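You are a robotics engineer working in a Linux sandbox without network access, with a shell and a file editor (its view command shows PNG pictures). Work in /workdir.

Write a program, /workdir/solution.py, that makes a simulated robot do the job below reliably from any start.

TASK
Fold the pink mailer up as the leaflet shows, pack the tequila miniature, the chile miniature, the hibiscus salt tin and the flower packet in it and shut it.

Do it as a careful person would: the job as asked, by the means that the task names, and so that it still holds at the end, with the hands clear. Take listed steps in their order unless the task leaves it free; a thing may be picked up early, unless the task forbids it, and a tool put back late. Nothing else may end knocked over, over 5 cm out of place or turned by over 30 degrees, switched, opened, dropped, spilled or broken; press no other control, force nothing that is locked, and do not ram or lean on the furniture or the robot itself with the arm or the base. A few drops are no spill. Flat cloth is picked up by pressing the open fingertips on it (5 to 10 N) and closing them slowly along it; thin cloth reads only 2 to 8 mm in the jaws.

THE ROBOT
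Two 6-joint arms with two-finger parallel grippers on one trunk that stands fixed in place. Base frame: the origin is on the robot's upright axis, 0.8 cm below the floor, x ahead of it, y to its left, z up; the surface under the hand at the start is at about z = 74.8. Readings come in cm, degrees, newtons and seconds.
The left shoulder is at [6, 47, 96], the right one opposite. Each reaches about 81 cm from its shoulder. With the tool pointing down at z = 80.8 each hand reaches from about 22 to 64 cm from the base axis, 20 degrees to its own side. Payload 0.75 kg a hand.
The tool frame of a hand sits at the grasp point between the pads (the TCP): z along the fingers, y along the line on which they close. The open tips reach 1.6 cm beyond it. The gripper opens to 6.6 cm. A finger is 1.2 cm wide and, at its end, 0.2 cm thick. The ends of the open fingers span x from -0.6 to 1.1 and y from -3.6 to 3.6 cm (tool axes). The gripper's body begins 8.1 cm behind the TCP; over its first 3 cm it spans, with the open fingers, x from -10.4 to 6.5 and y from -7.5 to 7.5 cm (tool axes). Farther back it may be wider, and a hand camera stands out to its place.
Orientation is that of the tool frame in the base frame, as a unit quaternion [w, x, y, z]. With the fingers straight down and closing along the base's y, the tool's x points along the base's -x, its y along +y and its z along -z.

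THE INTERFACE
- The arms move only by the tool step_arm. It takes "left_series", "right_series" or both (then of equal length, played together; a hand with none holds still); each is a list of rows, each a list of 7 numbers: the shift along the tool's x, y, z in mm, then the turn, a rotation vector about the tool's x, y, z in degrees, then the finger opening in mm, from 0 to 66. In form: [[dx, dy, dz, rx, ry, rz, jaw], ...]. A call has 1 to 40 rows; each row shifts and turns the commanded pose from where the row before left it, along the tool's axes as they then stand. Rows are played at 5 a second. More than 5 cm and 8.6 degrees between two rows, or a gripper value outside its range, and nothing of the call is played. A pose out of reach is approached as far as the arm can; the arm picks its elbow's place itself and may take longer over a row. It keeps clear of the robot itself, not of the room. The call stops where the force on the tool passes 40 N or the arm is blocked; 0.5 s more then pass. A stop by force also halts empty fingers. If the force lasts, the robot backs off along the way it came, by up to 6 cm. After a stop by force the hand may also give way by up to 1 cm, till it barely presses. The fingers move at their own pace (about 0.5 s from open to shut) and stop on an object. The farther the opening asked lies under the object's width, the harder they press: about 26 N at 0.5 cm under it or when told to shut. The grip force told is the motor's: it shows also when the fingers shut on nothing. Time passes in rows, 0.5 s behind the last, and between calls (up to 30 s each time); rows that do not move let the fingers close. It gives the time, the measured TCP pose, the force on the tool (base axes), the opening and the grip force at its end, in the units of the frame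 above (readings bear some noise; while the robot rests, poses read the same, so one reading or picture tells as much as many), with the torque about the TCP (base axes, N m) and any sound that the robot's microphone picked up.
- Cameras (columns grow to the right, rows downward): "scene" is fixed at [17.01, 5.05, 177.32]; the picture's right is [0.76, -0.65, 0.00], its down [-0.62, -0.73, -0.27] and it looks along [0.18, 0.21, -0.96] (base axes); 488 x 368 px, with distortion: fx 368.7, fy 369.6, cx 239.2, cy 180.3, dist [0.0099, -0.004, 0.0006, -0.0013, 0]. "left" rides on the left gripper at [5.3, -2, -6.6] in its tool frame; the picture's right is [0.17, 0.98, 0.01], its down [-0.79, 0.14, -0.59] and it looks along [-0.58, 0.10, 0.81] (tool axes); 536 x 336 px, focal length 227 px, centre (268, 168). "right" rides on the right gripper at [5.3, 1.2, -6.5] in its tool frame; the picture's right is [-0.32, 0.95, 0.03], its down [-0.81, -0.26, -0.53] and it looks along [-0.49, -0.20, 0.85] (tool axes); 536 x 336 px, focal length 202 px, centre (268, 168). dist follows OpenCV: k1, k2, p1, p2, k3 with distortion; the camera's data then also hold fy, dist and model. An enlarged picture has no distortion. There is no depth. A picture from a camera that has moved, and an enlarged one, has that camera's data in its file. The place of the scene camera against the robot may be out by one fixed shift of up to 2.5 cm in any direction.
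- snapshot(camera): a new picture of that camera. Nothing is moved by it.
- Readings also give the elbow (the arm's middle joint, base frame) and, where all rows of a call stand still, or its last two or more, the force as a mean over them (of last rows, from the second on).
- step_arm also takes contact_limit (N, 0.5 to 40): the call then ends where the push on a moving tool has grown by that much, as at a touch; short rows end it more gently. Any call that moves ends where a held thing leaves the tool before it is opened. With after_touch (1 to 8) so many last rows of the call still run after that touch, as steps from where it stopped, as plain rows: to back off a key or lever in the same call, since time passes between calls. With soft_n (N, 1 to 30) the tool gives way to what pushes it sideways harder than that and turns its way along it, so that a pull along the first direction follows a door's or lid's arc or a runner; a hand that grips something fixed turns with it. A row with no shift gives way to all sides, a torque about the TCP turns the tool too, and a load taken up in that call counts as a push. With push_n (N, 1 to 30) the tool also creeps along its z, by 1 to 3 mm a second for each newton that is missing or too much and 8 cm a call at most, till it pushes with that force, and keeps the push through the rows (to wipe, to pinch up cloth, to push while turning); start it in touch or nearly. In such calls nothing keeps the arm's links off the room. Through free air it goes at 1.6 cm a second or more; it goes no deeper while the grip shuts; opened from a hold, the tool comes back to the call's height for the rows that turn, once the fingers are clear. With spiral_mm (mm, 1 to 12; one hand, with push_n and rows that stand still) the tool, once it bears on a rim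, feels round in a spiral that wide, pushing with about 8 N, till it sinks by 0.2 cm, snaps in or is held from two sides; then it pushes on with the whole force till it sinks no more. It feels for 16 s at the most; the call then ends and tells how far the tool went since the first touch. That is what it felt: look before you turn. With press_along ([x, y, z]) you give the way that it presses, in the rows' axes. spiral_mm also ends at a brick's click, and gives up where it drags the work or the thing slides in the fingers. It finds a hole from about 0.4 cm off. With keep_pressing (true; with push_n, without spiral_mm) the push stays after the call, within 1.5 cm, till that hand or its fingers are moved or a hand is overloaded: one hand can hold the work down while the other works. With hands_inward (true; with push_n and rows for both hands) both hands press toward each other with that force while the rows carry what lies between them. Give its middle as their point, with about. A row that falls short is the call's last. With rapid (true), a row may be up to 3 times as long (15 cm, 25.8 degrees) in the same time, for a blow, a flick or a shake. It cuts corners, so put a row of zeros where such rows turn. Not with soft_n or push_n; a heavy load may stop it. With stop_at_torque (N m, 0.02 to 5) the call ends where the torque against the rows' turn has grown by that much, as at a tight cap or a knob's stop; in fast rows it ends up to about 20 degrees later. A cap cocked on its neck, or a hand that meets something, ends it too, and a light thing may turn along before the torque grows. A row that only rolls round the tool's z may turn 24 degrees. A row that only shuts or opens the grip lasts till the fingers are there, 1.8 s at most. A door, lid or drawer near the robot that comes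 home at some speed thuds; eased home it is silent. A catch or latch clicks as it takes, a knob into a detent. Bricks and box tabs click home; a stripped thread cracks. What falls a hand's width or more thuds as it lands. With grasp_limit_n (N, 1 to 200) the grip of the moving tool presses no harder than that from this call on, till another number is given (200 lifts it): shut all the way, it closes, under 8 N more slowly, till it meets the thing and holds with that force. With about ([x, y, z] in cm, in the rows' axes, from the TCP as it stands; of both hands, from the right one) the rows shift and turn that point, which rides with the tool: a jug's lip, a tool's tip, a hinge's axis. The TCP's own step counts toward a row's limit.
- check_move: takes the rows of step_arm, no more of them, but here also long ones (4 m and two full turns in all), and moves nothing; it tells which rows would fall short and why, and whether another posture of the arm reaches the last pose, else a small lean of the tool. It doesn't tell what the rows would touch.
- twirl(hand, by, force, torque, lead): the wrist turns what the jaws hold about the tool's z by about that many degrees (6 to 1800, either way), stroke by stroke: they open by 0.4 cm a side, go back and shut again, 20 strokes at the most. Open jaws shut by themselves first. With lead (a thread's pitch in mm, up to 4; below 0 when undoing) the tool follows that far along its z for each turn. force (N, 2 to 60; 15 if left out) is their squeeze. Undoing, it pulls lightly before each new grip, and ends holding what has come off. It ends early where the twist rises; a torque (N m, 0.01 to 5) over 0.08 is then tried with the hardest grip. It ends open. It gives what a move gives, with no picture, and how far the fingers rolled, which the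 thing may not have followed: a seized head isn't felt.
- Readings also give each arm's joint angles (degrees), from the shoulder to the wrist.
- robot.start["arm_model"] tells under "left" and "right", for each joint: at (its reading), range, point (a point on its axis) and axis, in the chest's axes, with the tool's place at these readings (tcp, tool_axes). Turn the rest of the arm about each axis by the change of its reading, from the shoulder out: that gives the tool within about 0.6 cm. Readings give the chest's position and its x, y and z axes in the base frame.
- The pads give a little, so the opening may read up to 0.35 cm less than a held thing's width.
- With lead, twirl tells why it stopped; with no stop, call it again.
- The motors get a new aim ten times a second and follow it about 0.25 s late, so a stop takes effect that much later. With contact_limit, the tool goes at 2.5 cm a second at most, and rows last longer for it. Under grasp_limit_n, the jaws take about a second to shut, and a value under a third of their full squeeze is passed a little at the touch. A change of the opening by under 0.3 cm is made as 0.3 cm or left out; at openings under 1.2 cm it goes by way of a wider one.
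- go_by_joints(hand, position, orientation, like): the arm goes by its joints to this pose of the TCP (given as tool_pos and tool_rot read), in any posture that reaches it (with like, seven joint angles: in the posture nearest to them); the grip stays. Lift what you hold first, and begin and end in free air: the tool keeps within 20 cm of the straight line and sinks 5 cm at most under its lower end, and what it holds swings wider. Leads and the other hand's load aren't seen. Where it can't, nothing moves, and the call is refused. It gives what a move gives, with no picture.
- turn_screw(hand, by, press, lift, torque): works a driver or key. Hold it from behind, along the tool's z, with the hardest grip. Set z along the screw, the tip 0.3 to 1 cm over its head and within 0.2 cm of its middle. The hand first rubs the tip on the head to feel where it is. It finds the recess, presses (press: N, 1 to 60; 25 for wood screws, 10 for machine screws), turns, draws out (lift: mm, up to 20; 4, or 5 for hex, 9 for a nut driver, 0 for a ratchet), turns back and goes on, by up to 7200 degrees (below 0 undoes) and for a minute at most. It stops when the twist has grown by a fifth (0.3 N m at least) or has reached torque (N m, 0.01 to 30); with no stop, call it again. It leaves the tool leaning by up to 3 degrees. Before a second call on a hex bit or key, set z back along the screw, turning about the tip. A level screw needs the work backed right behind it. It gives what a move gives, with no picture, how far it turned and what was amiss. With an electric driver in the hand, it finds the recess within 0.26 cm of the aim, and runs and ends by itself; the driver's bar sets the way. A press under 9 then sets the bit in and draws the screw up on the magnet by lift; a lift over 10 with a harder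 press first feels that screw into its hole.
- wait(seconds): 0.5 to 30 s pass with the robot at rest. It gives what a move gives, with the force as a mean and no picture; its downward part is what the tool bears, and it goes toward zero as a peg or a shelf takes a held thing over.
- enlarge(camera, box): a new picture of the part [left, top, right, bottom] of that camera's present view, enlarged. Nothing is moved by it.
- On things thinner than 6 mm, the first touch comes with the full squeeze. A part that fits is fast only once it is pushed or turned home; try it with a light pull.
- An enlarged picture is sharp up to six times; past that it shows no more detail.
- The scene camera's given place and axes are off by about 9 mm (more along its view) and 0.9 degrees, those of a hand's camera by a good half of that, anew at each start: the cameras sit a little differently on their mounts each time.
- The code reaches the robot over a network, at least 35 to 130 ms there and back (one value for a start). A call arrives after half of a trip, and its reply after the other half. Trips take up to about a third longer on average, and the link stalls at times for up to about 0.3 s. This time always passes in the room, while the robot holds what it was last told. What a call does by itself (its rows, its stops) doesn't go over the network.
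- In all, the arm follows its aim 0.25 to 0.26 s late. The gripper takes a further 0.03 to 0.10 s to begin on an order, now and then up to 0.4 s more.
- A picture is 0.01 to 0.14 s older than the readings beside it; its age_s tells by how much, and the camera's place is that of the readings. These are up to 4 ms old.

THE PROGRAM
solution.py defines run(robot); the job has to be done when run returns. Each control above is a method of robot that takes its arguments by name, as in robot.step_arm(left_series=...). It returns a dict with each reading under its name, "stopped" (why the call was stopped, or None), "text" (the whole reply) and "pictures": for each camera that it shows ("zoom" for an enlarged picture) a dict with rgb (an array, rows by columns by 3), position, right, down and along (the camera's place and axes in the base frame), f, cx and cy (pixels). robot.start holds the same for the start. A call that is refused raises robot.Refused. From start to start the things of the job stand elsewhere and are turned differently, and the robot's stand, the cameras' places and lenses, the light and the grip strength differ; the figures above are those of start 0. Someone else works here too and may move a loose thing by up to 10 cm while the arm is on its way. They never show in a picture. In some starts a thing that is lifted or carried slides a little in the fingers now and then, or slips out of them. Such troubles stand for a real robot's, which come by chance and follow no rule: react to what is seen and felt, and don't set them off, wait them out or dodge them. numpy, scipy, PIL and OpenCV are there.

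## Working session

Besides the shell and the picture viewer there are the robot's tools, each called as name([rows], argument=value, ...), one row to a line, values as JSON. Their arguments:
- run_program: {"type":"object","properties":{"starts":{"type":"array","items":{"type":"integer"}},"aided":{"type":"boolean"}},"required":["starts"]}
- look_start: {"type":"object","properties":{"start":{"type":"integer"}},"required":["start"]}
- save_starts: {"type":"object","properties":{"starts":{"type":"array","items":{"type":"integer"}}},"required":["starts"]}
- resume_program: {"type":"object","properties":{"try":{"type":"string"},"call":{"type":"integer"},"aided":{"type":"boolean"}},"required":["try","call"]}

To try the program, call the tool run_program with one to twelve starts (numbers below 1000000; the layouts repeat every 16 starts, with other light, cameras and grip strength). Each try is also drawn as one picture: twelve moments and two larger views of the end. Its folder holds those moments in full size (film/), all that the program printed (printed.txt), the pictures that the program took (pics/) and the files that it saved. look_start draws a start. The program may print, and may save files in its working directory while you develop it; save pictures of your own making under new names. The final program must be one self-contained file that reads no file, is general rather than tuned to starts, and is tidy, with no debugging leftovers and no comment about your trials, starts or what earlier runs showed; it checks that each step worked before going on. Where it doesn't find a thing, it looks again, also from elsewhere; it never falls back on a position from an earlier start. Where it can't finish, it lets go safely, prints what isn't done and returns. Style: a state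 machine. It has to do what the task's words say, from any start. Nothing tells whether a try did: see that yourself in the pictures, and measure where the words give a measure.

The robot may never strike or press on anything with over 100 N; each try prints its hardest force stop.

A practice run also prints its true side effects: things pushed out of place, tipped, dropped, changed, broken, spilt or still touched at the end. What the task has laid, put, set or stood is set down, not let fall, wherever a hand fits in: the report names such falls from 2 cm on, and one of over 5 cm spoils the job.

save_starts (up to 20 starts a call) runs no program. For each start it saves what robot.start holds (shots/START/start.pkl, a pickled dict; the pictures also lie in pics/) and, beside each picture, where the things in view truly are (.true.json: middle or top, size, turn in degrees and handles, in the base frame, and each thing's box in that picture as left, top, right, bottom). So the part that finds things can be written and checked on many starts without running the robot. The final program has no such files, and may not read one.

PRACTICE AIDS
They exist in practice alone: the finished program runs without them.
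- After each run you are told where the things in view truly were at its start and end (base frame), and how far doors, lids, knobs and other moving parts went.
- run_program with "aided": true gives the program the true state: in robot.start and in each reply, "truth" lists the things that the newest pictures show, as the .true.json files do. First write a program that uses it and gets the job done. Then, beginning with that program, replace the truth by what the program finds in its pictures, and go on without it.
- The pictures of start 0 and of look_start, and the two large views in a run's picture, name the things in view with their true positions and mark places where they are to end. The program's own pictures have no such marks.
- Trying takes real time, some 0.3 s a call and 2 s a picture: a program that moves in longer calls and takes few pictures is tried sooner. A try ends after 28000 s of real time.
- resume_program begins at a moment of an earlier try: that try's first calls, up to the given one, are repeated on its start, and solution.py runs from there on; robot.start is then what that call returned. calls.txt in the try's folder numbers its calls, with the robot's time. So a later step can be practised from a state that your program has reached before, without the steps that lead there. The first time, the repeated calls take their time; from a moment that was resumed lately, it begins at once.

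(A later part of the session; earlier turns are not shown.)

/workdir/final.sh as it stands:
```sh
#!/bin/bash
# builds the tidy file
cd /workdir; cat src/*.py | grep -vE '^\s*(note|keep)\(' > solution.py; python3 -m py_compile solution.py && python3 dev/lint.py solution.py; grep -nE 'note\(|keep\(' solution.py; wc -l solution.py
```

```bash
cd /workdir && for r in 250 251 256; do echo "## $r"; grep -n -B9 -A4 "TROUBLE place" runs/099_start$r/out.txt | cut -c1-170; done
```

```text
## 250
35-  tap 0.0 [-9.19  3.25 -0.14]
36-[119] haul:  | [ 0.2 -0.5 -0.4] 0.83 | err +0.04 +0.05 -0.0 
37-  hauled 0.0 [-9.24  3.24 -0.17]
38-[123] haul:  | [-0.2 -0.3  0. ] 0.83 | err +0.06 +0.05 -0.1 
39-  hauled 0.0 [-9.21  3.22 -0.15]
40-[127] haul:  | [-0.1  0.1  0.2] 0.84 | err +0.09 +0.03 -0.1 
41-  hauled 0.0 [-9.21  3.2  -0.16]
42-  hold 7 -4.5 [46.75975188565005, 42, 0] 5.19
43-   >> 136 stopped in row 11 (left hand): the force on the tool passed its limit at 40 N (the readings are from after the stop); the commanded pose is now the measured 
44:TROUBLE place stopped in row 11 (left hand): the force on the tool passed its limit at 40 N (the readings are from after the stop); the commanded pose is now the measu
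45-[143] recover:  | [0.1 0.2 0.3] 0.82 | err +0.10 +0.07 -0.0 
46-[147] recover:  | [-0.  -0.   0.1] 0.86 | err +0.06 +0.03 +0.1 
47-=== lift_lid at call 149, 258s, cpu 29
48-[158] lift_lid:  | [ 0.1  0.3 -0. ] 0.85 | err +0.05 -0.05 +0.0 
## 251
34-  down 3.71 [ 0.04 -0.03 -0.13  0.01 -0.49  0.01]
35-  confirm teq 0.64 [-0.1  0.  -0. ]
36-=== clear at call 121, 221s, cpu 22
37-=== place at call 121, 221s, cpu 22
38-slot (-9.2, 3.1, 0, 0, 90, -90, 0) (24, 1)
39-[126] place:  | [-0.  0.  0.] 0.81 | err +0.07 +0.07 -0.2 
40-  tap 1.29 [-9.54  3.29  0.09]
41-[135] place:  | [0.1 0.  0. ] 0.82 | err +0.04 +0.08 -0.2 
42-   >> 141 stopped in row 1 (left hand): the force on the tool passed its limit at 40 N (the readings are from after the stop); the commanded pose is now the measured o
43:TROUBLE place stopped in row 1 (left hand): the force on the tool passed its limit at 40 N (the readings are from after the stop); the commanded pose is now the measur
44-  hold 7 -1 [141.7421963179017, 42, 0] -0.13
45-   >> 144 right hand out of reach, approached as far as the arm can: row 30 (row 30: the arm would meet the other arm; short by 1.4 cm and 0.0 degrees)
46-TROUBLE recovering a pose is out of reach
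47-  hold 6 -1 [141.7421963179017, 42, 0] -0.08
--
55-  tap 0.04 [-9.03  3.1  -0.14]
56-[192] haul:  | [-0.1 -0.2  0.9] 0.81 | err +0.02 -0.02 +0.1 
57-  hauled 0.04 [-9.14  3.07 -0.  ]
58-[196] haul:  | [-0.1 -0.  -0.2] 0.82 | err +0.02 -0.01 -0.0 
59-  hauled 0.04 [-9.16  3.07 -0.03]
60-[200] haul:  | [-0.1 -0.   0.1] 0.81 | err -0.03 -0.07 -0.2 
61-  hauled 0.04 [-9.2   3.17 -0.08]
62-  hold 7 -4.5 [46.87643863148606, 42, 0] 4.63
63-   >> 206 stopped in row 7 (left hand): the force on the tool passed its limit at 40 N (the readings are from after the stop); the commanded pose is now the measured o
64:TROUBLE place stopped in row 7 (left hand): the force on the tool passed its limit at 40 N (the readings are from after the stop); the commanded pose is now the measur
65-[213] recover:  | [ 0.2 -0.1 -0.1] 0.80 | err +0.00 -0.04 +0.1 
66-[217] recover:  | [ 0.  -0.  -0.1] 0.84 | err +0.03 -0.07 +0.0 
67-=== lift_lid at call 219, 353s, cpu 31
68-[226] lift_lid:  | [0.1 0.1 0.1] 0.83 | err +0.01 -0.12 -0.1 
## 256
42-  hauled 0.11 [-9.17  3.16 -0.13]
43-[140] haul:  | [0.5 0.1 0.4] 0.82 | err +0.00 -0.08 +0.1 
44-  hauled 0.13 [-9.2   3.16 -0.07]
45-[144] haul:  | [0.3 0.5 0.5] 0.84 | err -0.01 -0.11 +0.3 
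46-  hauled 0.13 [-9.16  3.07 -0.07]
47-[148] haul:  | [0.2 0.4 0.1] 0.85 | err -0.01 -0.09 +0.2 
48-  hauled 0.13 [-9.16  3.06 -0.08]
49-  hold 2 -3 [46.856597951160225, 42, 0] 4.51
50-   >> 156 stopped in row 5 (left hand): the force on the tool passed its limit at 40 N (the readings are from after the stop); the commanded pose is now the measured o
51:TROUBLE place stopped in row 5 (left hand): the force on the tool passed its limit at 40 N (the readings are from after the stop); the commanded pose is now the measur
52-[163] recover:  | [ 0.1  0.  -0.1] 0.78 | err -0.01 -0.10 +0.1 
53-[167] recover:  | [ 0.   0.  -0.2] 0.84 | err -0.00 -0.09 -0.0 
54-=== lift_lid at call 169, 302s, cpu 31
55-[175] lift_lid:  | [0.  0.  0.1] 0.84 | err -0.01 -0.09 +0.0 
```

```bash
cd /workdir && ./final.sh && cp solution.py old/final_v12.py && md5sum solution.py && sed -n 130,140p runs/099_start250/calls.txt | cut -c1-400; ls runs/099_start250 | head -30
```

```text
unused function run
unused global run
attribute box ravel 1362
2303 solution.py
e9696791a47ea0f11c5a21717c243269  solution.py
130 232.3 s step_arm
131 233.2 s step_arm
132 234.0 s step_arm
133 234.9 s step_arm
134 237.3 s step_arm
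135 243.2 s step_arm
136 245.9 s step_arm
137 247.1 s step_arm
138 248.2 s step_arm
139 249.2 s step_arm
140 250.2 s step_arm
calls.txt
ck_107.pkl
ck_149.pkl
ck_180.pkl
ck_213.pkl
ck_237.pkl
ck_258.pkl
ck_261.pkl
ck_282.pkl
ck_299.pkl
ck_330.pkl
ck_353.pkl
ck_372.pkl
ck_379.pkl
ck_407.pkl
ck_41.pkl
ck_423.pkl
ck_435.pkl
ck_461.pkl
ck_489.pkl
ck_516.pkl
ck_584.pkl
ck_588.pkl
ck_599.pkl
ck_63.pkl
ck_633.pkl
ck_642.pkl
ck_654.pkl
film
film.png
```

run_program(starts=[260,261,262,263,264,265,266,267,268,269,270,271], aided=false)

```text
start 260: the program ran to its end; ended at 1053 s after 576 calls; force stops 0; side effects: none; picture: runs/100_start260/film.png
truly, at the start (base frame, cm): pink mailer middle [28.6, 21.3, 74.5], turned -84.0 degrees; tequila miniature middle [31.5, 53.6, 75.2], turned 127.0 degrees; pink mailer inside top [29.0, 21.3, 74.7], turned -84.0 degrees; chile miniature middle [24.5, -16.0, 75.2], turned 130.0 degrees; hibiscus salt tin middle [48.5, -0.5, 75.3], turned -90.0 degrees; flower packet middle [44.9, 46.7, 75.3], turned -113.0 degrees; pink mailer right inner wall middle [30.8, 1.8, 74.5], turned to 0.0 degrees (shut 90.0, open 0.0); pink mailer right wall top middle [30.4, 5.1, 74.5], turned to 0.0 degrees (shut 90.0, open 0.0); pink mailer right outer wall middle [30.0, 8.5, 74.5], turned to -0.0 degrees (shut 90.0, open 0.0); pink mailer right front ear middle [21.2, 8.3, 74.5], turned to -0.0 degrees (shut 90.0, open 0.0); pink mailer left back ear middle [36.0, 34.3, 74.5], turned to 0.0 degrees (shut 90.0, open 0.0); pink mailer right back ear middle [38.7, 10.2, 74.5], turned to 0.0 degrees (shut 90.0, open 0.0); pink mailer left wall top middle [26.8, 37.5, 74.5], turned to 0.0 degrees (shut 90.0, open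 0.0); pink mailer left inner wall middle [26.4, 40.8, 74.5], turned to 0.0 degrees (shut 90.0, open 0.0); pink mailer left outer wall middle [27.2, 34.1, 74.5], turned to -0.0 degrees (shut 90.0, open 0.0); pink mailer left lid wing middle [45.1, 34.2, 74.5], turned to 0.0 degrees (shut 90.0, open 0.0)
truly, at the end (base frame, cm): pink mailer middle [37.8, 6.2, 74.5], turned -97.0 degrees; vodka bottle middle [40.8, -48.4, 93.9], turned -41.0 degrees; pink mailer left wall top middle [39.0, 15.7, 80.7], turned to 84.2 degrees (shut 90.0, open 0.0); pink mailer right wall top middle [36.5, -3.2, 80.7], turned to 88.1 degrees (shut 90.0, open 0.0); pink mailer left outer wall middle [39.0, 16.0, 77.6], turned to 89.6 degrees (shut 90.0, open 0.0); pink mailer left inner wall middle [38.9, 15.3, 77.7], turned to 95.1 degrees (shut 90.0, open 0.0); pink mailer right outer wall middle [36.5, -3.5, 77.6], turned to 89.5 degrees (shut 90.0, open 0.0); pink mailer right lid wing middle [36.7, -2.4, 78.2], turned to 89.0 degrees (shut 90.0, open 0.0); pink mailer right inner wall middle [36.6, -2.8, 77.7], turned to 91.2 degrees (shut 90.0, open 0.0); dry vermouth bottle middle [61.9, -44.5, 112.9], turned -81.0 degrees; pink mailer lid middle [37.8, 6.2, 80.4], turned to 91.1 degrees (shut 90.0, open 0.0); leaflet middle [69.1, 25.1, 87.7], turned -81.0 degrees; pink mailer front wall middle [31.9, 7.0, 77.6], turned to 89.2 degrees (shut 90.0, open 0.0)
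truly, parts that move: pink mailer right inner wall turns from 90 (shut) to 0 (open) degrees: 0 at the start, 0 to 110.3 on the way, 91.2 at the end; pink mailer right wall top turns from 90 (shut) to 0 (open) degrees: 0 at the start, 0 to 98.6 on the way, 88.1 at the end; pink mailer right outer wall turns from 90 (shut) to 0 (open) degrees: -0 at the start, -0.1 to 90.4 on the way, 89.5 at the end; pink mailer right front ear turns from 90 (shut) to 0 (open) degrees: -0 at the start, -12.6 to 153.6 on the way, 89.5 at the end; pink mailer left back ear turns from 90 (shut) to 0 (open) degrees: 0 at the start, -13.6 to 141.8 on the way, 89.5 at the end; pink mailer right back ear turns from 90 (shut) to 0 (open) degrees: 0 at the start, -13.6 to 142.9 on the way, 89.5 at the end; pink mailer left wall top turns from 90 (shut) to 0 (open) degrees: 0 at the start, 0 to 99.2 on the way, 84.2 at the end; pink mailer left inner wall turns from 90 (shut) to 0 (open) degrees: 0 at the start, 0 to 110.1 on the way, 95.1 at the end

start 261: the program ran to its end; ended at 1059 s after 585 calls; force stops 0; side effects: none; picture: runs/100_start261/film.png
truly, at the start (base frame, cm): pink mailer middle [35.3, 15.9, 74.5], turned -137.0 degrees; tequila miniature middle [23.3, -16.3, 75.3], turned -89.0 degrees; pink mailer inside top [35.6, 15.7, 74.6], turned -137.0 degrees; chile miniature middle [29.8, 41.2, 75.3], turned -125.0 degrees; hibiscus salt tin middle [46.4, 44.7, 75.2], turned -153.0 degrees; flower packet middle [48.7, -14.7, 75.3], turned -135.0 degrees; pink mailer right back ear middle [32.4, 1.3, 74.5], turned to 0.0 degrees (shut 90.0, open 0.0); pink mailer right outer wall middle [25.8, 7.2, 74.5], turned to -0.0 degrees (shut 90.0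, open 0.0); pink mailer right lid wing middle [39.3, -4.6, 74.5], turned to 0.0 degrees (shut 90.0, open 0.0); pink mailer back wall middle [41.4, 9.4, 74.5], turned to -0.0 degrees (shut 90.0, open 0.0); pink mailer lid middle [47.3, 2.9, 74.5], turned to -0.0 degrees (shut 90.0, open 0.0); pink mailer left front ear middle [38.2, 30.6, 74.5], turned to -0.0 degrees (shut 90.0, open 0.0); pink mailer front wall middle [29.3, 22.5, 74.5], turned to 0.0 degrees (shut 90.0, open 0.0); pink mailer left outer wall middle [44.8, 24.7, 74.5], turned to -0.0 degrees (shut 90.0, open 0.0); pink mailer left wall top middle [47.3, 27.0, 74.5], turned to 0.0 degrees (shut 90.0, open 0.0); pink mailer tuck flap middle [53.0, -3.3, 74.5], turned to -0.0 degrees (shut 90.0, open 0.0)
truly, at the end (base frame, cm): pink mailer middle [37.2, 7.2, 74.5], turned -94.0 degrees; pink mailer left wall top middle [37.9, 16.7, 80.6], turned to 80.4 degrees (shut 90.0, open 0.0); pink mailer right wall top middle [36.6, -2.3, 80.6], turned to 88.3 degrees (shut 90.0, open 0.0); pink mailer left outer wall middle [37.9, 17.1, 77.5], turned to 89.6 degrees (shut 90.0, open 0.0); pink mailer right front ear middle [33.3, -2.0, 77.4], turned to 89.5 degrees (shut 90.0, open 0.0); pink mailer left inner wall middle [37.9, 16.4, 77.7], turned to 98.9 degrees (shut 90.0, open 0.0); pink mailer right outer wall middle [36.6, -2.6, 77.5], turned to 89.5 degrees (shut 90.0, open 0.0); pink mailer right lid wing middle [36.7, -1.5, 78.1], turned to 89.0 degrees (shut 90.0, open 0.0); pink mailer right inner wall middle [36.6, -1.9, 77.6], turned to 91.1 degrees (shut 90.0, open 0.0); vodka bottle middle [36.3, -59.8, 93.2], turned -138.0 degrees; pink mailer lid middle [37.3, 7.2, 80.3], turned to 91.1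 degrees (shut 90.0, open 0.0); pink mailer front wall middle [31.3, 7.7, 77.5], turned to 89.2 degrees (shut 90.0, open 0.0); pink mailer tuck flap middle [31.6, 7.6, 77.4], turned to 88.5 degrees (shut 90.0, open 0.0)
truly, parts that move: pink mailer right back ear turns from 90 (shut) to 0 (open) degrees: 0 at the start, -12.5 to 143.1 on the way, 89.5 at the end; pink mailer right outer wall turns from 90 (shut) to 0 (open) degrees: -0 at the start, -0 to 90.4 on the way, 89.5 at the end; pink mailer right lid wing turns from 90 (shut) to 0 (open) degrees: 0 at the start, -1.9 to 89.2 on the way, 89 at the end; pink mailer back wall turns from 90 (shut) to 0 (open) degrees: -0 at the start, -0.2 to 142 on the way, 91.2 at the end; pink mailer lid turns from 90 (shut) to 0 (open) degrees: -0 at the start, -20.2 to 91.1 on the way, 91.1 at the end; pink mailer left front ear turns from 90 (shut) to 0 (open) degrees: -0 at the start, -12.4 to 150.8 on the way, 89.5 at the end; pink mailer front wall turns from 90 (shut) to 0 (open) degrees: 0 at the start, 0 to 142.2 on the way, 89.2 at the end; pink mailer left outer wall turns from 90 (shut) to 0 (open) degrees: -0 at the start, -0 to 90.4 on the way, 89.6 at the end
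clear: the flower packet is not where it was

start 262: the program ran to its end; ended at 1133 s after 682 calls; force stops 0; side effects: none; picture: runs/100_start262/film.png
truly, at the start (base frame, cm): pink mailer middle [33.6, 8.9, 74.7], turned -71.0 degrees; tequila miniature middle [23.4, -11.4, 75.5], turned 0.0 degrees; pink mailer inside top [34.0, 9.0, 74.9], turned -71.0 degrees; chile miniature middle [33.5, 52.6, 75.5], turned 29.0 degrees; hibiscus salt tin middle [56.0, 29.7, 75.4], turned 24.0 degrees; flower packet middle [50.0, -9.4, 75.5], turned -162.0 degrees; pink mailer right front ear middle [29.3, -5.5, 74.7], turned to -0.0 degrees (shut 90.0, open 0.0); pink mailer front wall middle [25.2, 5.9, 74.7], turned to 0.0 degrees (shut 90.0, open 0.0); pink mailer right outer wall middle [37.9, -3.3, 74.7], turned to -0.0 degrees (shut 90.0, open 0.0); pink mailer right wall top middle [39.0, -6.5, 74.7], turned to 0.0 degrees (shut 90.0, open 0.0); pink mailer left lid wing middle [46.8, 25.1, 74.7], turned to 0.0 degrees (shut 90.0, open 0.0); pink mailer right inner wall middle [40.1, -9.7, 74.7], turned to 0.0 degrees (shut 90.0, open 0.0); pink mailer left back ear middle [37.9, 23.2, 74.7], turned to 0.0 degrees (shut 90.0, open 0.0); pink mailer left inner wall middle [27.1, 27.4, 74.7], turned to 0.0 degrees (shut 90.0, open 0.0); pink mailer right back ear middle [45.9, 0.3, 74.7], turned to 0.0 degrees (shut 90.0, open 0.0); pink mailer left wall top middle [28.2, 24.2, 74.7], turned to 0.0 degrees (shut 90.0, open 0.0)
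truly, at the end (base frame, cm): pink mailer middle [38.2, 6.8, 74.7], turned -96.0 degrees; pink mailer left wall top middle [39.1, 16.3, 80.9], turned to 80.6 degrees (shut 90.0, open 0.0); pink mailer right wall top middle [37.2, -2.7, 80.9], turned to 81.2 degrees (shut 90.0, open 0.0); pink mailer left front ear middle [35.8, 16.6, 77.7], turned to 89.5 degrees (shut 90.0, open 0.0); pink mailer left outer wall middle [39.2, 16.6, 77.8], turned to 89.6 degrees (shut 90.0, open 0.0); pink mailer left inner wall middle [39.1, 15.9, 78.0], turned to 98.7 degrees (shut 90.0, open 0.0); pink mailer right outer wall middle [37.2, -3.0, 77.8], turned to 89.6 degrees (shut 90.0, open 0.0); pink mailer right lid wing middle [37.3, -1.9, 78.4], turned to 89.0 degrees (shut 90.0, open 0.0); pink mailer right inner wall middle [37.2, -2.3, 77.9], turned to 98.0 degrees (shut 90.0, open 0.0); pink mailer lid middle [38.2, 6.8, 80.6], turned to 91.1 degrees (shut 90.0, open 0.0); pink mailer front wall middle [32.2, 7.4, 77.8], turned to 89.1 degrees (shut 90.0, open 0.0); vodka bottle middle [37.6, -61.4, 93.8], turned -117.0 degrees; pink mailer tuck flap middle [32.5, 7.4, 77.7], turned to 88.5 degrees (shut 90.0, open 0.0)
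truly, parts that move: pink mailer right front ear turns from 90 (shut) to 0 (open) degrees: -0 at the start, -17.9 to 150.1 on the way, 89.5 at the end; pink mailer front wall turns from 90 (shut) to 0 (open) degrees: 0 at the start, 0 to 144.2 on the way, 89.1 at the end; pink mailer right outer wall turns from 90 (shut) to 0 (open) degrees: -0 at the start, -0 to 90.4 on the way, 89.6 at the end; pink mailer right wall top turns from 90 (shut) to 0 (open) degrees: 0 at the start, 0 to 99.4 on the way, 81.2 at the end; pink mailer left lid wing turns from 90 (shut) to 0 (open) degrees: 0 at the start, -1.7 to 91.1 on the way, 89 at the end; pink mailer right inner wall turns from 90 (shut) to 0 (open) degrees: 0 at the start, -1.1 to 108 on the way, 98 at the end; pink mailer left back ear turns from 90 (shut) to 0 (open) degrees: 0 at the start, -13.3 to 140 on the way, 89.5 at the end; pink mailer left inner wall turns from 90 (shut) to 0 (open) degrees: 0 at the start, 0 to 100.5 on the way, 98.7 at the end
pack: the tequila miniature is not where it was

start 263: the program ran to its end; ended at 1066 s after 596 calls; force stops 0; side effects: none; picture: runs/100_start263/film.png
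truly, at the start (base frame, cm): pink mailer middle [33.5, 22.6, 74.2], turned 26.0 degrees; tequila miniature middle [28.2, -13.4, 74.9], turned 95.0 degrees; pink mailer inside top [33.3, 22.9, 74.3], turned 26.0 degrees; chile miniature middle [54.7, -4.3, 74.9], turned -71.0 degrees; hibiscus salt tin middle [42.5, 49.0, 75.0], turned 180.0 degrees; flower packet middle [57.8, 48.2, 74.9], turned 40.0 degrees; pink mailer left front ear middle [26.5, 9.3, 74.2], turned to -0.0 degrees (shut 90.0, open 0.0); pink mailer front wall middle [37.4, 14.6, 74.2], turned to 0.0 degrees (shut 90.0, open 0.0); pink mailer left outer wall middle [21.9, 16.8, 74.2], turned to -0.0 degrees (shut 90.0, open 0.0); pink mailer left wall top middle [18.9, 15.3, 74.2], turned to -0.0 degrees (shut 90.0, open 0.0); pink mailer left inner wall middle [15.9, 13.9, 74.2], turned to -0.0 degrees (shut 90.0, open 0.0); pink mailer right lid wing middle [35.3, 43.4, 74.2], turned to 0.0 degrees (shut 90.0, open 0.0); pink mailer right back ear middle [40.4, 35.9, 74.2], turned to 0.0 degrees (shut 90.0, open 0.0); pink mailer left back ear middle [18.7, 25.1, 74.2], turned to 0.0 degrees (shut 90.0, open 0.0); pink mailer lid middle [25.6, 38.5, 74.2], turned to -0.0 degrees (shut 90.0, open 0.0); pink mailer tuck flap middle [21.8, 46.0, 74.2], turned to -0.0 degrees (shut 90.0, open 0.0)
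truly, at the end (base frame, cm): pink mailer middle [37.0, 7.2, 74.2], turned -97.0 degrees; pink mailer left wall top middle [38.1, 16.7, 80.4], turned to 81.6 degrees (shut 90.0, open 0.0); pink mailer right wall top middle [35.9, -2.2, 80.3], turned to 90.4 degrees (shut 90.0, open 0.0); pink mailer left front ear middle [34.8, 17.1, 77.2], turned to 89.5 degrees (shut 90.0, open 0.0); pink mailer left outer wall middle [38.2, 17.0, 77.3], turned to 89.6 degrees (shut 90.0, open 0.0); pink mailer left lid wing middle [38.1, 15.9, 77.8], turned to 89.0 degrees (shut 90.0, open 0.0); pink mailer left inner wall middle [38.1, 16.3, 77.4], turned to 97.6 degrees (shut 90.0, open 0.0); pink mailer right front ear middle [32.6, -1.8, 77.2], turned to 89.5 degrees (shut 90.0, open 0.0); pink mailer right outer wall middle [35.8, -2.5, 77.3], turned to 89.5 degrees (shut 90.0, open 0.0); pink mailer right lid wing middle [36.0, -1.4, 77.8], turned to 89.0 degrees (shut 90.0, open 0.0); pink mailer right inner wall middle [35.9, -1.8, 77.3], turned to 89.0 degrees (shut 90.0, open 0.0); pink mailer lid middle [37.0, 7.2, 80.1], turned to 91.1 degrees (shut 90.0, open 0.0); vodka bottle middle [49.0, -54.6, 92.3], turned -134.0 degrees
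truly, parts that move: pink mailer left front ear turns from 90 (shut) to 0 (open) degrees: -0 at the start, -17.6 to 151.8 on the way, 89.5 at the end; pink mailer front wall turns from 90 (shut) to 0 (open) degrees: 0 at the start, 0 to 144.1 on the way, 89.2 at the end; pink mailer left outer wall turns from 90 (shut) to 0 (open) degrees: -0 at the start, -0 to 90.4 on the way, 89.6 at the end; pink mailer left wall top turns from 90 (shut) to 0 (open) degrees: -0 at the start, -0 to 99.3 on the way, 81.6 at the end; pink mailer left inner wall turns from 90 (shut) to 0 (open) degrees: -0 at the start, -0 to 110.2 on the way, 97.6 at the end; pink mailer right lid wing turns from 90 (shut) to 0 (open) degrees: 0 at the start, 0 to 90.8 on the way, 89 at the end; pink mailer right back ear turns from 90 (shut) to 0 (open) degrees: 0 at the start, -17.2 to 145.1 on the way, 89.5 at the end; pink mailer left back ear turns from 90 (shut) to 0 (open) degrees: 0 at the start, -17.2 to 145.1 on the way, 89.5 at the end

start 264: the program ran to its end; ended at 1087 s after 623 calls; force stops 0; side effects: none; picture: runs/100_start264/film.png
truly, at the start (base frame, cm): pink mailer middle [36.3, 20.8, 74.6], turned -95.0 degrees; tequila miniature middle [40.8, 56.2, 75.4], turned -6.0 degrees; pink mailer inside top [36.7, 20.8, 74.7], turned -95.0 degrees; chile miniature middle [40.5, -20.8, 75.4], turned 90.0 degrees; hibiscus salt tin middle [39.1, 45.4, 75.3], turned 4.0 degrees; flower packet middle [24.5, -10.6, 75.3], turned 65.0 degrees; pink mailer right inner wall middle [34.6, 1.3, 74.6], turned to 0.0 degrees (shut 90.0, open 0.0); pink mailer right wall top middle [34.8, 4.6, 74.6], turned to 0.0 degrees (shut 90.0, open 0.0); pink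 mailer right front ear middle [26.4, 9.5, 74.6], turned to -0.0 degrees (shut 90.0, open 0.0); pink mailer right outer wall middle [35.1, 8.0, 74.6], turned to -0.0 degrees (shut 90.0, open 0.0); pink mailer right back ear middle [44.0, 8.0, 74.6], turned to 0.0 degrees (shut 90.0, open 0.0); pink mailer front wall middle [27.4, 21.6, 74.6], turned to 0.0 degrees (shut 90.0, open 0.0); pink mailer left inner wall middle [38.0, 40.4, 74.6], turned to 0.0 degrees (shut 90.0, open 0.0); pink mailer left wall top middle [37.7, 37.1, 74.6], turned to 0.0 degrees (shut 90.0, open 0.0); pink mailer right lid wing middle [53.1, 8.4, 74.6], turned to 0.0 degrees (shut 90.0, open 0.0); pink mailer back wall middle [45.2, 20.1, 74.6], turned to -0.0 degrees (shut 90.0, open 0.0)
truly, at the end (base frame, cm): pink mailer middle [37.4, 6.3, 74.6], turned -95.0 degrees; pink mailer right wall top middle [36.7, -3.1, 80.7], turned to 90.7 degrees (shut 90.0, open 0.0); pink mailer left wall top middle [38.2, 15.8, 80.7], turned to 86.0 degrees (shut 90.0, open 0.0); pink mailer right outer wall middle [36.7, -3.5, 77.6], turned to 89.5 degrees (shut 90.0, open 0.0); pink mailer left outer wall middle [38.2, 16.2, 77.6], turned to 89.6 degrees (shut 90.0, open 0.0); pink mailer right lid wing middle [36.8, -2.4, 78.2], turned to 89.0 degrees (shut 90.0, open 0.0); pink mailer right inner wall middle [36.7, -2.8, 77.7], turned to 88.6 degrees (shut 90.0, open 0.0); pink mailer left lid wing middle [38.2, 15.1, 78.2], turned to 89.0 degrees (shut 90.0, open 0.0); pink mailer left inner wall middle [38.2, 15.5, 77.7], turned to 93.3 degrees (shut 90.0, open 0.0); vodka bottle middle [45.0, -51.9, 92.4], turned -49.0 degrees; pink mailer lid middle [37.5, 6.3, 80.4], turned to 91.1 degrees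 (shut 90.0, open 0.0); pink mailer front wall middle [31.5, 6.8, 77.6], turned to 89.1 degrees (shut 90.0, open 0.0); pink mailer tuck flap middle [31.8, 6.8, 77.5], turned to 88.5 degrees (shut 90.0, open 0.0)
truly, parts that move: pink mailer right inner wall turns from 90 (shut) to 0 (open) degrees: 0 at the start, -0.1 to 110.2 on the way, 88.6 at the end; pink mailer right wall top turns from 90 (shut) to 0 (open) degrees: 0 at the start, 0 to 98.5 on the way, 90.7 at the end; pink mailer right front ear turns from 90 (shut) to 0 (open) degrees: -0 at the start, -14 to 152.3 on the way, 89.5 at the end; pink mailer right outer wall turns from 90 (shut) to 0 (open) degrees: -0 at the start, -0 to 90.4 on the way, 89.5 at the end; pink mailer right back ear turns from 90 (shut) to 0 (open) degrees: 0 at the start, -14.2 to 144.6 on the way, 89.5 at the end; pink mailer front wall turns from 90 (shut) to 0 (open) degrees: 0 at the start, 0 to 143 on the way, 89.1 at the end; pink mailer left inner wall turns from 90 (shut) to 0 (open) degrees: 0 at the start, 0 to 110.4 on the way, 93.3 at the end; pink mailer left wall top turns from 90 (shut) to 0 (open) degrees: 0 at the start, -1.3 to 99.3 on the way, 86 at the end

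start 265: the program ran to its end; ended at 1096 s after 620 calls; force stops 0; side effects: none; picture: runs/100_start265/film.png
truly, at the start (base frame, cm): pink mailer middle [31.8, 16.8, 74.4], turned -39.0 degrees; tequila miniature middle [22.1, 50.1, 75.2], turned 34.0 degrees; pink mailer inside top [32.1, 17.1, 74.5], turned -39.0 degrees; chile miniature middle [27.6, -9.7, 75.2], turned -47.0 degrees; hibiscus salt tin middle [40.2, 48.9, 75.1], turned 177.0 degrees; flower packet middle [42.7, -13.9, 75.2], turned -4.0 degrees; pink mailer front wall middle [26.2, 9.8, 74.4], turned to 0.0 degrees (shut 90.0, open 0.0); pink mailer right front ear middle [35.7, 2.3, 74.4], turned to -0.0 degrees (shut 90.0, open 0.0); pink mailer right outer wall middle [41.9, 8.7, 74.4], turned to -0.0 degrees (shut 90.0, open 0.0); pink mailer right wall top middle [44.5, 6.6, 74.4], turned to 0.0 degrees (shut 90.0, open 0.0); pink mailer left front ear middle [16.8, 17.5, 74.4], turned to -0.0 degrees (shut 90.0, open 0.0); pink mailer right inner wall middle [47.1, 4.5, 74.4], turned to 0.0 degrees (shut 90.0, open 0.0); pink mailer back wall middle [37.4, 23.7, 74.4], turned to -0.0 degrees (shut 90.0, open 0.0); pink mailer left outer wall middle [21.8, 24.8, 74.4], turned to -0.0 degrees (shut 90.0, open 0.0); pink mailer right back ear middle [46.8, 16.0, 74.4], turned to 0.0 degrees (shut 90.0, open 0.0); pink mailer left wall top middle [19.1, 27.0, 74.4], turned to 0.0 degrees (shut 90.0, open 0.0)
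truly, at the end (base frame, cm): pink mailer middle [34.0, 7.7, 74.4], turned -96.0 degrees; pink mailer right wall top middle [33.0, -1.8, 80.5], turned to 88.1 degrees (shut 90.0, open 0.0); pink mailer left wall top middle [35.1, 17.1, 80.5], turned to 91.5 degrees (shut 90.0, open 0.0); vodka bottle middle [44.0, -48.4, 92.4], turned -101.0 degrees; pink mailer left outer wall middle [35.1, 17.5, 77.4], turned to 89.6 degrees (shut 90.0, open 0.0); pink mailer right front ear middle [29.7, -1.4, 77.3], turned to 89.5 degrees (shut 90.0, open 0.0); pink mailer left front ear middle [31.8, 17.5, 77.3], turned to 89.5 degrees (shut 90.0, open 0.0); pink mailer right outer wall middle [33.0, -2.1, 77.4], turned to 89.5 degrees (shut 90.0, open 0.0); pink mailer left lid wing middle [35.0, 16.3, 78.0], turned to 89.0 degrees (shut 90.0, open 0.0); pink mailer right lid wing middle [33.1, -1.0, 78.0], turned to 89.0 degrees (shut 90.0, open 0.0); pink mailer left inner wall middle [35.0, 16.7, 77.5], turned to 87.8 degrees (shut 90.0, open 0.0); pink mailer right inner wall middle [33.0, -1.4, 77.5], turned to 91.2 degrees (shut 90.0, open 0.0); pink mailer lid middle [34.1, 7.7, 80.2], turned to 91.1 degrees (shut 90.0, open 0.0); dry vermouth bottle middle [58.1, -50.0, 112.9], turned -136.0 degrees; pink mailer front wall middle [28.1, 8.3, 77.4], turned to 89.1 degrees (shut 90.0, open 0.0); pink mailer tuck flap middle [28.4, 8.3, 77.3], turned to 88.5 degrees (shut 90.0, open 0.0)
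truly, parts that move: pink mailer front wall turns from 90 (shut) to 0 (open) degrees: 0 at the start, 0 to 144 on the way, 89.1 at the end; pink mailer right front ear turns from 90 (shut) to 0 (open) degrees: -0 at the start, -17.4 to 154.6 on the way, 89.5 at the end; pink mailer right outer wall turns from 90 (shut) to 0 (open) degrees: -0 at the start, -0 to 90.4 on the way, 89.5 at the end; pink mailer right wall top turns from 90 (shut) to 0 (open) degrees: 0 at the start, -0.9 to 98.9 on the way, 88.1 at the end; pink mailer left front ear turns from 90 (shut) to 0 (open) degrees: -0 at the start, -17.4 to 151.8 on the way, 89.5 at the end; pink mailer right inner wall turns from 90 (shut) to 0 (open) degrees: 0 at the start, -0.1 to 110.7 on the way, 91.2 at the end; pink mailer back wall turns from 90 (shut) to 0 (open) degrees: -0 at the start, -0 to 144.5 on the way, 91.2 at the end; pink mailer left outer wall turns from 90 (shut) to 0 (open) degrees: -0 at the start, -0 to 90.4 on the way, 89.6 at the end

start 266: the program ran to its end; ended at 1038 s after 609 calls; force stops 0; side effects: none; picture: runs/100_start266/film.png
truly, at the start (base frame, cm): pink mailer middle [30.3, 8.0, 74.7], turned -76.0 degrees; tequila miniature middle [53.4, 36.9, 75.3], turned 51.0 degrees; pink mailer inside top [30.7, 8.1, 74.8], turned -76.0 degrees; chile miniature middle [51.8, -7.4, 75.3], turned -161.0 degrees; hibiscus salt tin middle [52.5, -20.4, 75.4], turned 7.0 degrees; flower packet middle [42.0, 55.5, 75.4], turned -126.0 degrees; pink mailer left lid wing middle [45.0, 22.9, 74.7], turned to 0.0 degrees (shut 90.0, open 0.0); pink mailer left back ear middle [35.9, 21.9, 74.7], turned to 0.0 degrees (shut 90.0, open 0.0);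 pink mailer right front ear middle [24.6, -5.9, 74.7], turned to -0.0 degrees (shut 90.0, open 0.0); pink mailer right outer wall middle [33.4, -4.5, 74.7], turned to -0.0 degrees (shut 90.0, open 0.0); pink mailer right wall top middle [34.2, -7.8, 74.7], turned to 0.0 degrees (shut 90.0, open 0.0); pink mailer right inner wall middle [35.0, -11.0, 74.7], turned to 0.0 degrees (shut 90.0, open 0.0); pink mailer front wall middle [21.6, 5.9, 74.7], turned to 0.0 degrees (shut 90.0, open 0.0); pink mailer tuck flap middle [55.7, 14.3, 74.7], turned to -0.0 degrees (shut 90.0, open 0.0); pink mailer lid middle [47.5, 12.3, 74.7], turned to -0.0 degrees (shut 90.0, open 0.0); pink mailer left inner wall middle [25.6, 27.0, 74.7], turned to 0.0 degrees (shut 90.0, open 0.0)
truly, at the end (base frame, cm): vodka bottle middle [37.6, -50.7, 92.3], turned -128.0 degrees; pink mailer left wall top middle [37.8, 16.0, 80.8], turned to 80.5 degrees (shut 90.0, open 0.0); pink mailer right wall top middle [35.5, -2.9, 80.8], turned to 84.9 degrees (shut 90.0, open 0.0); pink mailer left front ear middle [34.5, 16.4, 77.6], turned to 89.5 degrees (shut 90.0, open 0.0); pink mailer left outer wall middle [37.8, 16.3, 77.7], turned to 89.6 degrees (shut 90.0, open 0.0); pink mailer right front ear middle [32.2, -2.5, 77.6], turned to 89.5 degrees (shut 90.0, open 0.0); pink mailer left lid wing middle [37.7, 15.2, 78.3], turned to 89.0 degrees (shut 90.0, open 0.0); pink mailer left inner wall middle [37.7, 15.6, 77.9], turned to 98.8 degrees (shut 90.0, open 0.0); pink mailer right outer wall middle [35.4, -3.3, 77.7], turned to 89.6 degrees (shut 90.0, open 0.0); pink mailer right lid wing middle [35.6, -2.2, 78.3], turned to 89.0 degrees (shut 90.0, open 0.0); pink mailer right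 inner wall middle [35.5, -2.5, 77.8], turned to 94.4 degrees (shut 90.0, open 0.0); dry vermouth bottle middle [55.6, -54.4, 113.0], turned -114.0 degrees; pink mailer lid middle [36.6, 6.5, 80.5], turned to 91.1 degrees (shut 90.0, open 0.0); pink mailer front wall middle [30.7, 7.2, 77.7], turned to 89.2 degrees (shut 90.0, open 0.0)
truly, parts that move: pink mailer left lid wing turns from 90 (shut) to 0 (open) degrees: 0 at the start, 0 to 90.3 on the way, 89 at the end; pink mailer left back ear turns from 90 (shut) to 0 (open) degrees: 0 at the start, -13.8 to 141 on the way, 89.5 at the end; pink mailer right front ear turns from 90 (shut) to 0 (open) degrees: -0 at the start, -13.9 to 153.6 on the way, 89.5 at the end; pink mailer right outer wall turns from 90 (shut) to 0 (open) degrees: -0 at the start, -0 to 90.4 on the way, 89.6 at the end; pink mailer right wall top turns from 90 (shut) to 0 (open) degrees: 0 at the start, 0 to 98.4 on the way, 84.9 at the end; pink mailer right inner wall turns from 90 (shut) to 0 (open) degrees: 0 at the start, 0 to 109.7 on the way, 94.4 at the end; pink mailer front wall turns from 90 (shut) to 0 (open) degrees: 0 at the start, 0 to 142.9 on the way, 89.2 at the end; pink mailer tuck flap turns from 90 (shut) to 0 (open) degrees: -0 at the start, -11.6 to 123.3 on the way, 88.5 at the end

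start 267: the program ran to its end; ended at 1116 s after 611 calls; force stops 0; side effects: none; picture: runs/100_start267/film.png
truly, at the start (base frame, cm): pink mailer middle [30.4, 18.6, 74.7], turned -87.0 degrees; tequila miniature middle [25.1, -8.3, 75.5], turned -39.0 degrees; pink mailer inside top [30.8, 18.6, 74.9], turned -87.0 degrees; chile miniature middle [52.3, 38.9, 75.5], turned -131.0 degrees; hibiscus salt tin middle [29.4, 48.6, 75.4], turned 3.0 degrees; flower packet middle [42.2, -1.4, 75.5], turned -102.0 degrees; pink mailer right wall top middle [31.2, 2.3, 74.7], turned to 0.0 degrees (shut 90.0, open 0.0); pink mailer right inner wall middle [31.3, -1.0, 74.7], turned to 0.0 degrees (shut 90.0, open 0.0); pink mailer right outer wall middle [31.0, 5.7, 74.7], turned to -0.0 degrees (shut 90.0, open 0.0); pink mailer right front ear middle [22.2, 6.1, 74.7], turned to -0.0 degrees (shut 90.0, open 0.0); pink mailer right back ear middle [39.8, 6.9, 74.7], turned to 0.0 degrees (shut 90.0, open 0.0); pink mailer front wall middle [21.5, 18.2, 74.7], turned to 0.0 degrees (shut 90.0, open 0.0); pink mailer back wall middle [39.4, 19.0, 74.7], turned to -0.0 degrees (shut 90.0, open 0.0); pink mailer left inner wall middle [29.5, 38.2, 74.7], turned to 0.0 degrees (shut 90.0, open 0.0); pink mailer left wall top middle [29.7, 34.8, 74.7], turned to 0.0 degrees (shut 90.0, open 0.0); pink mailer right lid wing middle [48.8, 8.5, 74.7], turned to 0.0 degrees (shut 90.0, open 0.0)
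truly, at the end (base frame, cm): pink mailer middle [36.7, 6.9, 74.7], turned -94.0 degrees; pink mailer left wall top middle [37.4, 16.4, 80.9], turned to 83.8 degrees (shut 90.0, open 0.0); pink mailer right wall top middle [36.0, -2.6, 80.8], turned to 87.1 degrees (shut 90.0, open 0.0); pink mailer left outer wall middle [37.4, 16.7, 77.8], turned to 89.6 degrees (shut 90.0, open 0.0); pink mailer left front ear middle [34.0, 16.6, 77.7], turned to 89.5 degrees (shut 90.0, open 0.0); pink mailer right front ear middle [32.7, -2.4, 77.7], turned to 89.5 degrees (shut 90.0, open 0.0); pink mailer left lid wing middle [37.3, 15.6, 78.3], turned to 89.0 degrees (shut 90.0, open 0.0); pink mailer left inner wall middle [37.3, 16.0, 77.9], turned to 95.5 degrees (shut 90.0, open 0.0); pink mailer right outer wall middle [36.0, -2.9, 77.8], turned to 89.6 degrees (shut 90.0, open 0.0); pink mailer right lid wing middle [36.1, -1.8, 78.3], turned to 89.0 degrees (shut 90.0, open 0.0); pink mailer right inner wall middle [36.1, -2.2, 77.9], turned to 92.2 degrees (shut 90.0, open 0.0); vodka bottle middle [46.3, -51.3, 93.0], turned -53.0 degrees; pink mailer lid middle [36.7, 6.9, 80.6], turned to 91.1 degrees (shut 90.0, open 0.0); pink mailer front wall middle [30.8, 7.3, 77.7], turned to 89.2 degrees (shut 90.0, open 0.0); pink mailer tuck flap middle [31.1, 7.3, 77.6], turned to 88.5 degrees (shut 90.0, open 0.0)
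truly, parts that move: pink mailer right wall top turns from 90 (shut) to 0 (open) degrees: 0 at the start, -1.2 to 98.3 on the way, 87.1 at the end; pink mailer right inner wall turns from 90 (shut) to 0 (open) degrees: 0 at the start, 0 to 110 on the way, 92.2 at the end; pink mailer right outer wall turns from 90 (shut) to 0 (open) degrees: -0 at the start, -0 to 90.4 on the way, 89.6 at the end; pink mailer right front ear turns from 90 (shut) to 0 (open) degrees: -0 at the start, -14.6 to 152.6 on the way, 89.5 at the end; pink mailer right back ear turns from 90 (shut) to 0 (open) degrees: 0 at the start, -13.2 to 144.3 on the way, 89.5 at the end; pink mailer front wall turns from 90 (shut) to 0 (open) degrees: 0 at the start, 0 to 143.2 on the way, 89.2 at the end; pink mailer back wall turns from 90 (shut) to 0 (open) degrees: -0 at the start, -0 to 142.3 on the way, 91.2 at the end; pink mailer left inner wall turns from 90 (shut) to 0 (open) degrees: 0 at the start, 0 to 110 on the way, 95.5 at the end

start 268: the program ran to its end; ended at 1123 s after 661 calls; force stops 1, the hardest at 40 N; side effects: none; picture: runs/100_start268/film.png
truly, at the start (base frame, cm): pink mailer middle [29.5, 22.6, 73.9], turned -102.0 degrees; tequila miniature middle [43.6, -15.3, 74.7], turned -51.0 degrees; pink mailer inside top [29.9, 22.5, 74.1], turned -102.0 degrees; chile miniature middle [34.0, -3.0, 74.7], turned -6.0 degrees; hibiscus salt tin middle [52.9, 36.3, 74.7], turned -37.0 degrees; flower packet middle [40.4, 50.2, 74.7], turned 56.0 degrees; pink mailer right inner wall middle [25.5, 3.4, 73.9], turned to 0.0 degrees (shut 90.0, open 0.0); pink mailer right wall top middle [26.1, 6.7, 73.9], turned to 0.0 degrees (shut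 90.0, open 0.0); pink mailer right outer wall middle [26.9, 10.0, 73.9], turned to -0.0 degrees (shut 90.0, open 0.0); pink mailer right back ear middle [35.6, 8.9, 73.9], turned to 0.0 degrees (shut 90.0, open 0.0); pink mailer left inner wall middle [33.6, 41.8, 73.9], turned to 0.0 degrees (shut 90.0, open 0.0); pink mailer left wall top middle [32.9, 38.6, 73.9], turned to 0.0 degrees (shut 90.0, open 0.0); pink mailer right front ear middle [18.4, 12.6, 73.9], turned to -0.0 degrees (shut 90.0, open 0.0); pink mailer left outer wall middle [32.2, 35.2, 73.9], turned to -0.0 degrees (shut 90.0, open 0.0); pink mailer left front ear middle [23.4, 36.3, 73.9], turned to -0.0 degrees (shut 90.0, open 0.0); pink mailer right lid wing middle [44.7, 8.2, 73.9], turned to 0.0 degrees (shut 90.0, open 0.0)
truly, at the end (base frame, cm): pink mailer middle [37.0, 6.5, 73.9], turned -91.0 degrees; pink mailer left wall top middle [37.1, 16.0, 80.1], turned to 86.6 degrees (shut 90.0, open 0.0); pink mailer right wall top middle [36.9, -3.0, 80.1], turned to 89.4 degrees (shut 90.0, open 0.0); vodka bottle middle [35.5, -53.5, 91.9], turned -85.0 degrees; pink mailer left outer wall middle [37.1, 16.4, 77.0], turned to 89.6 degrees (shut 90.0, open 0.0); pink mailer left lid wing middle [37.2, 15.3, 77.6], turned to 89.0 degrees (shut 90.0, open 0.0); pink mailer right outer wall middle [36.9, -3.3, 77.0], turned to 89.5 degrees (shut 90.0, open 0.0); pink mailer left inner wall middle [37.1, 15.7, 77.1], turned to 92.7 degrees (shut 90.0, open 0.0); pink mailer right lid wing middle [36.9, -2.2, 77.6], turned to 89.0 degrees (shut 90.0, open 0.0); pink mailer right inner wall middle [36.9, -2.6, 77.1], turned to 89.9 degrees (shut 90.0, open 0.0); pink mailer lid middle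 [37.0, 6.5, 79.8], turned to 91.1 degrees (shut 90.0, open 0.0); dry vermouth bottle middle [57.9, -52.8, 111.1], turned -139.0 degrees; pink mailer front wall middle [31.1, 6.6, 77.0], turned to 89.2 degrees (shut 90.0, open 0.0)
truly, parts that move: pink mailer right inner wall turns from 90 (shut) to 0 (open) degrees: 0 at the start, 0 to 102.5 on the way, 89.9 at the end; pink mailer right wall top turns from 90 (shut) to 0 (open) degrees: 0 at the start, -1.3 to 93.8 on the way, 89.4 at the end; pink mailer right outer wall turns from 90 (shut) to 0 (open) degrees: -0 at the start, -0 to 90.4 on the way, 89.5 at the end; pink mailer right back ear turns from 90 (shut) to 0 (open) degrees: 0 at the start, -15.9 to 147.1 on the way, 89.5 at the end; pink mailer left inner wall turns from 90 (shut) to 0 (open) degrees: 0 at the start, 0 to 110.8 on the way, 92.7 at the end; pink mailer left wall top turns from 90 (shut) to 0 (open) degrees: 0 at the start, 0 to 98.9 on the way, 86.6 at the end; pink mailer right front ear turns from 90 (shut) to 0 (open) degrees: -0 at the start, -8.9 to 153 on the way, 89.5 at the end; pink mailer left outer wall turns from 90 (shut) to 0 (open) degrees: -0 at the start, -0 to 90.4 on the way, 89.6 at the end
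place: stopped in row 7 (left hand): the force on the tool passed its limit at 40 N (the readings are from after the stop); the commanded pose is now the measured one

start 269: the program ran to its end; ended at 1033 s after 591 calls; force stops 0; side effects: none; picture: runs/100_start269/film.png
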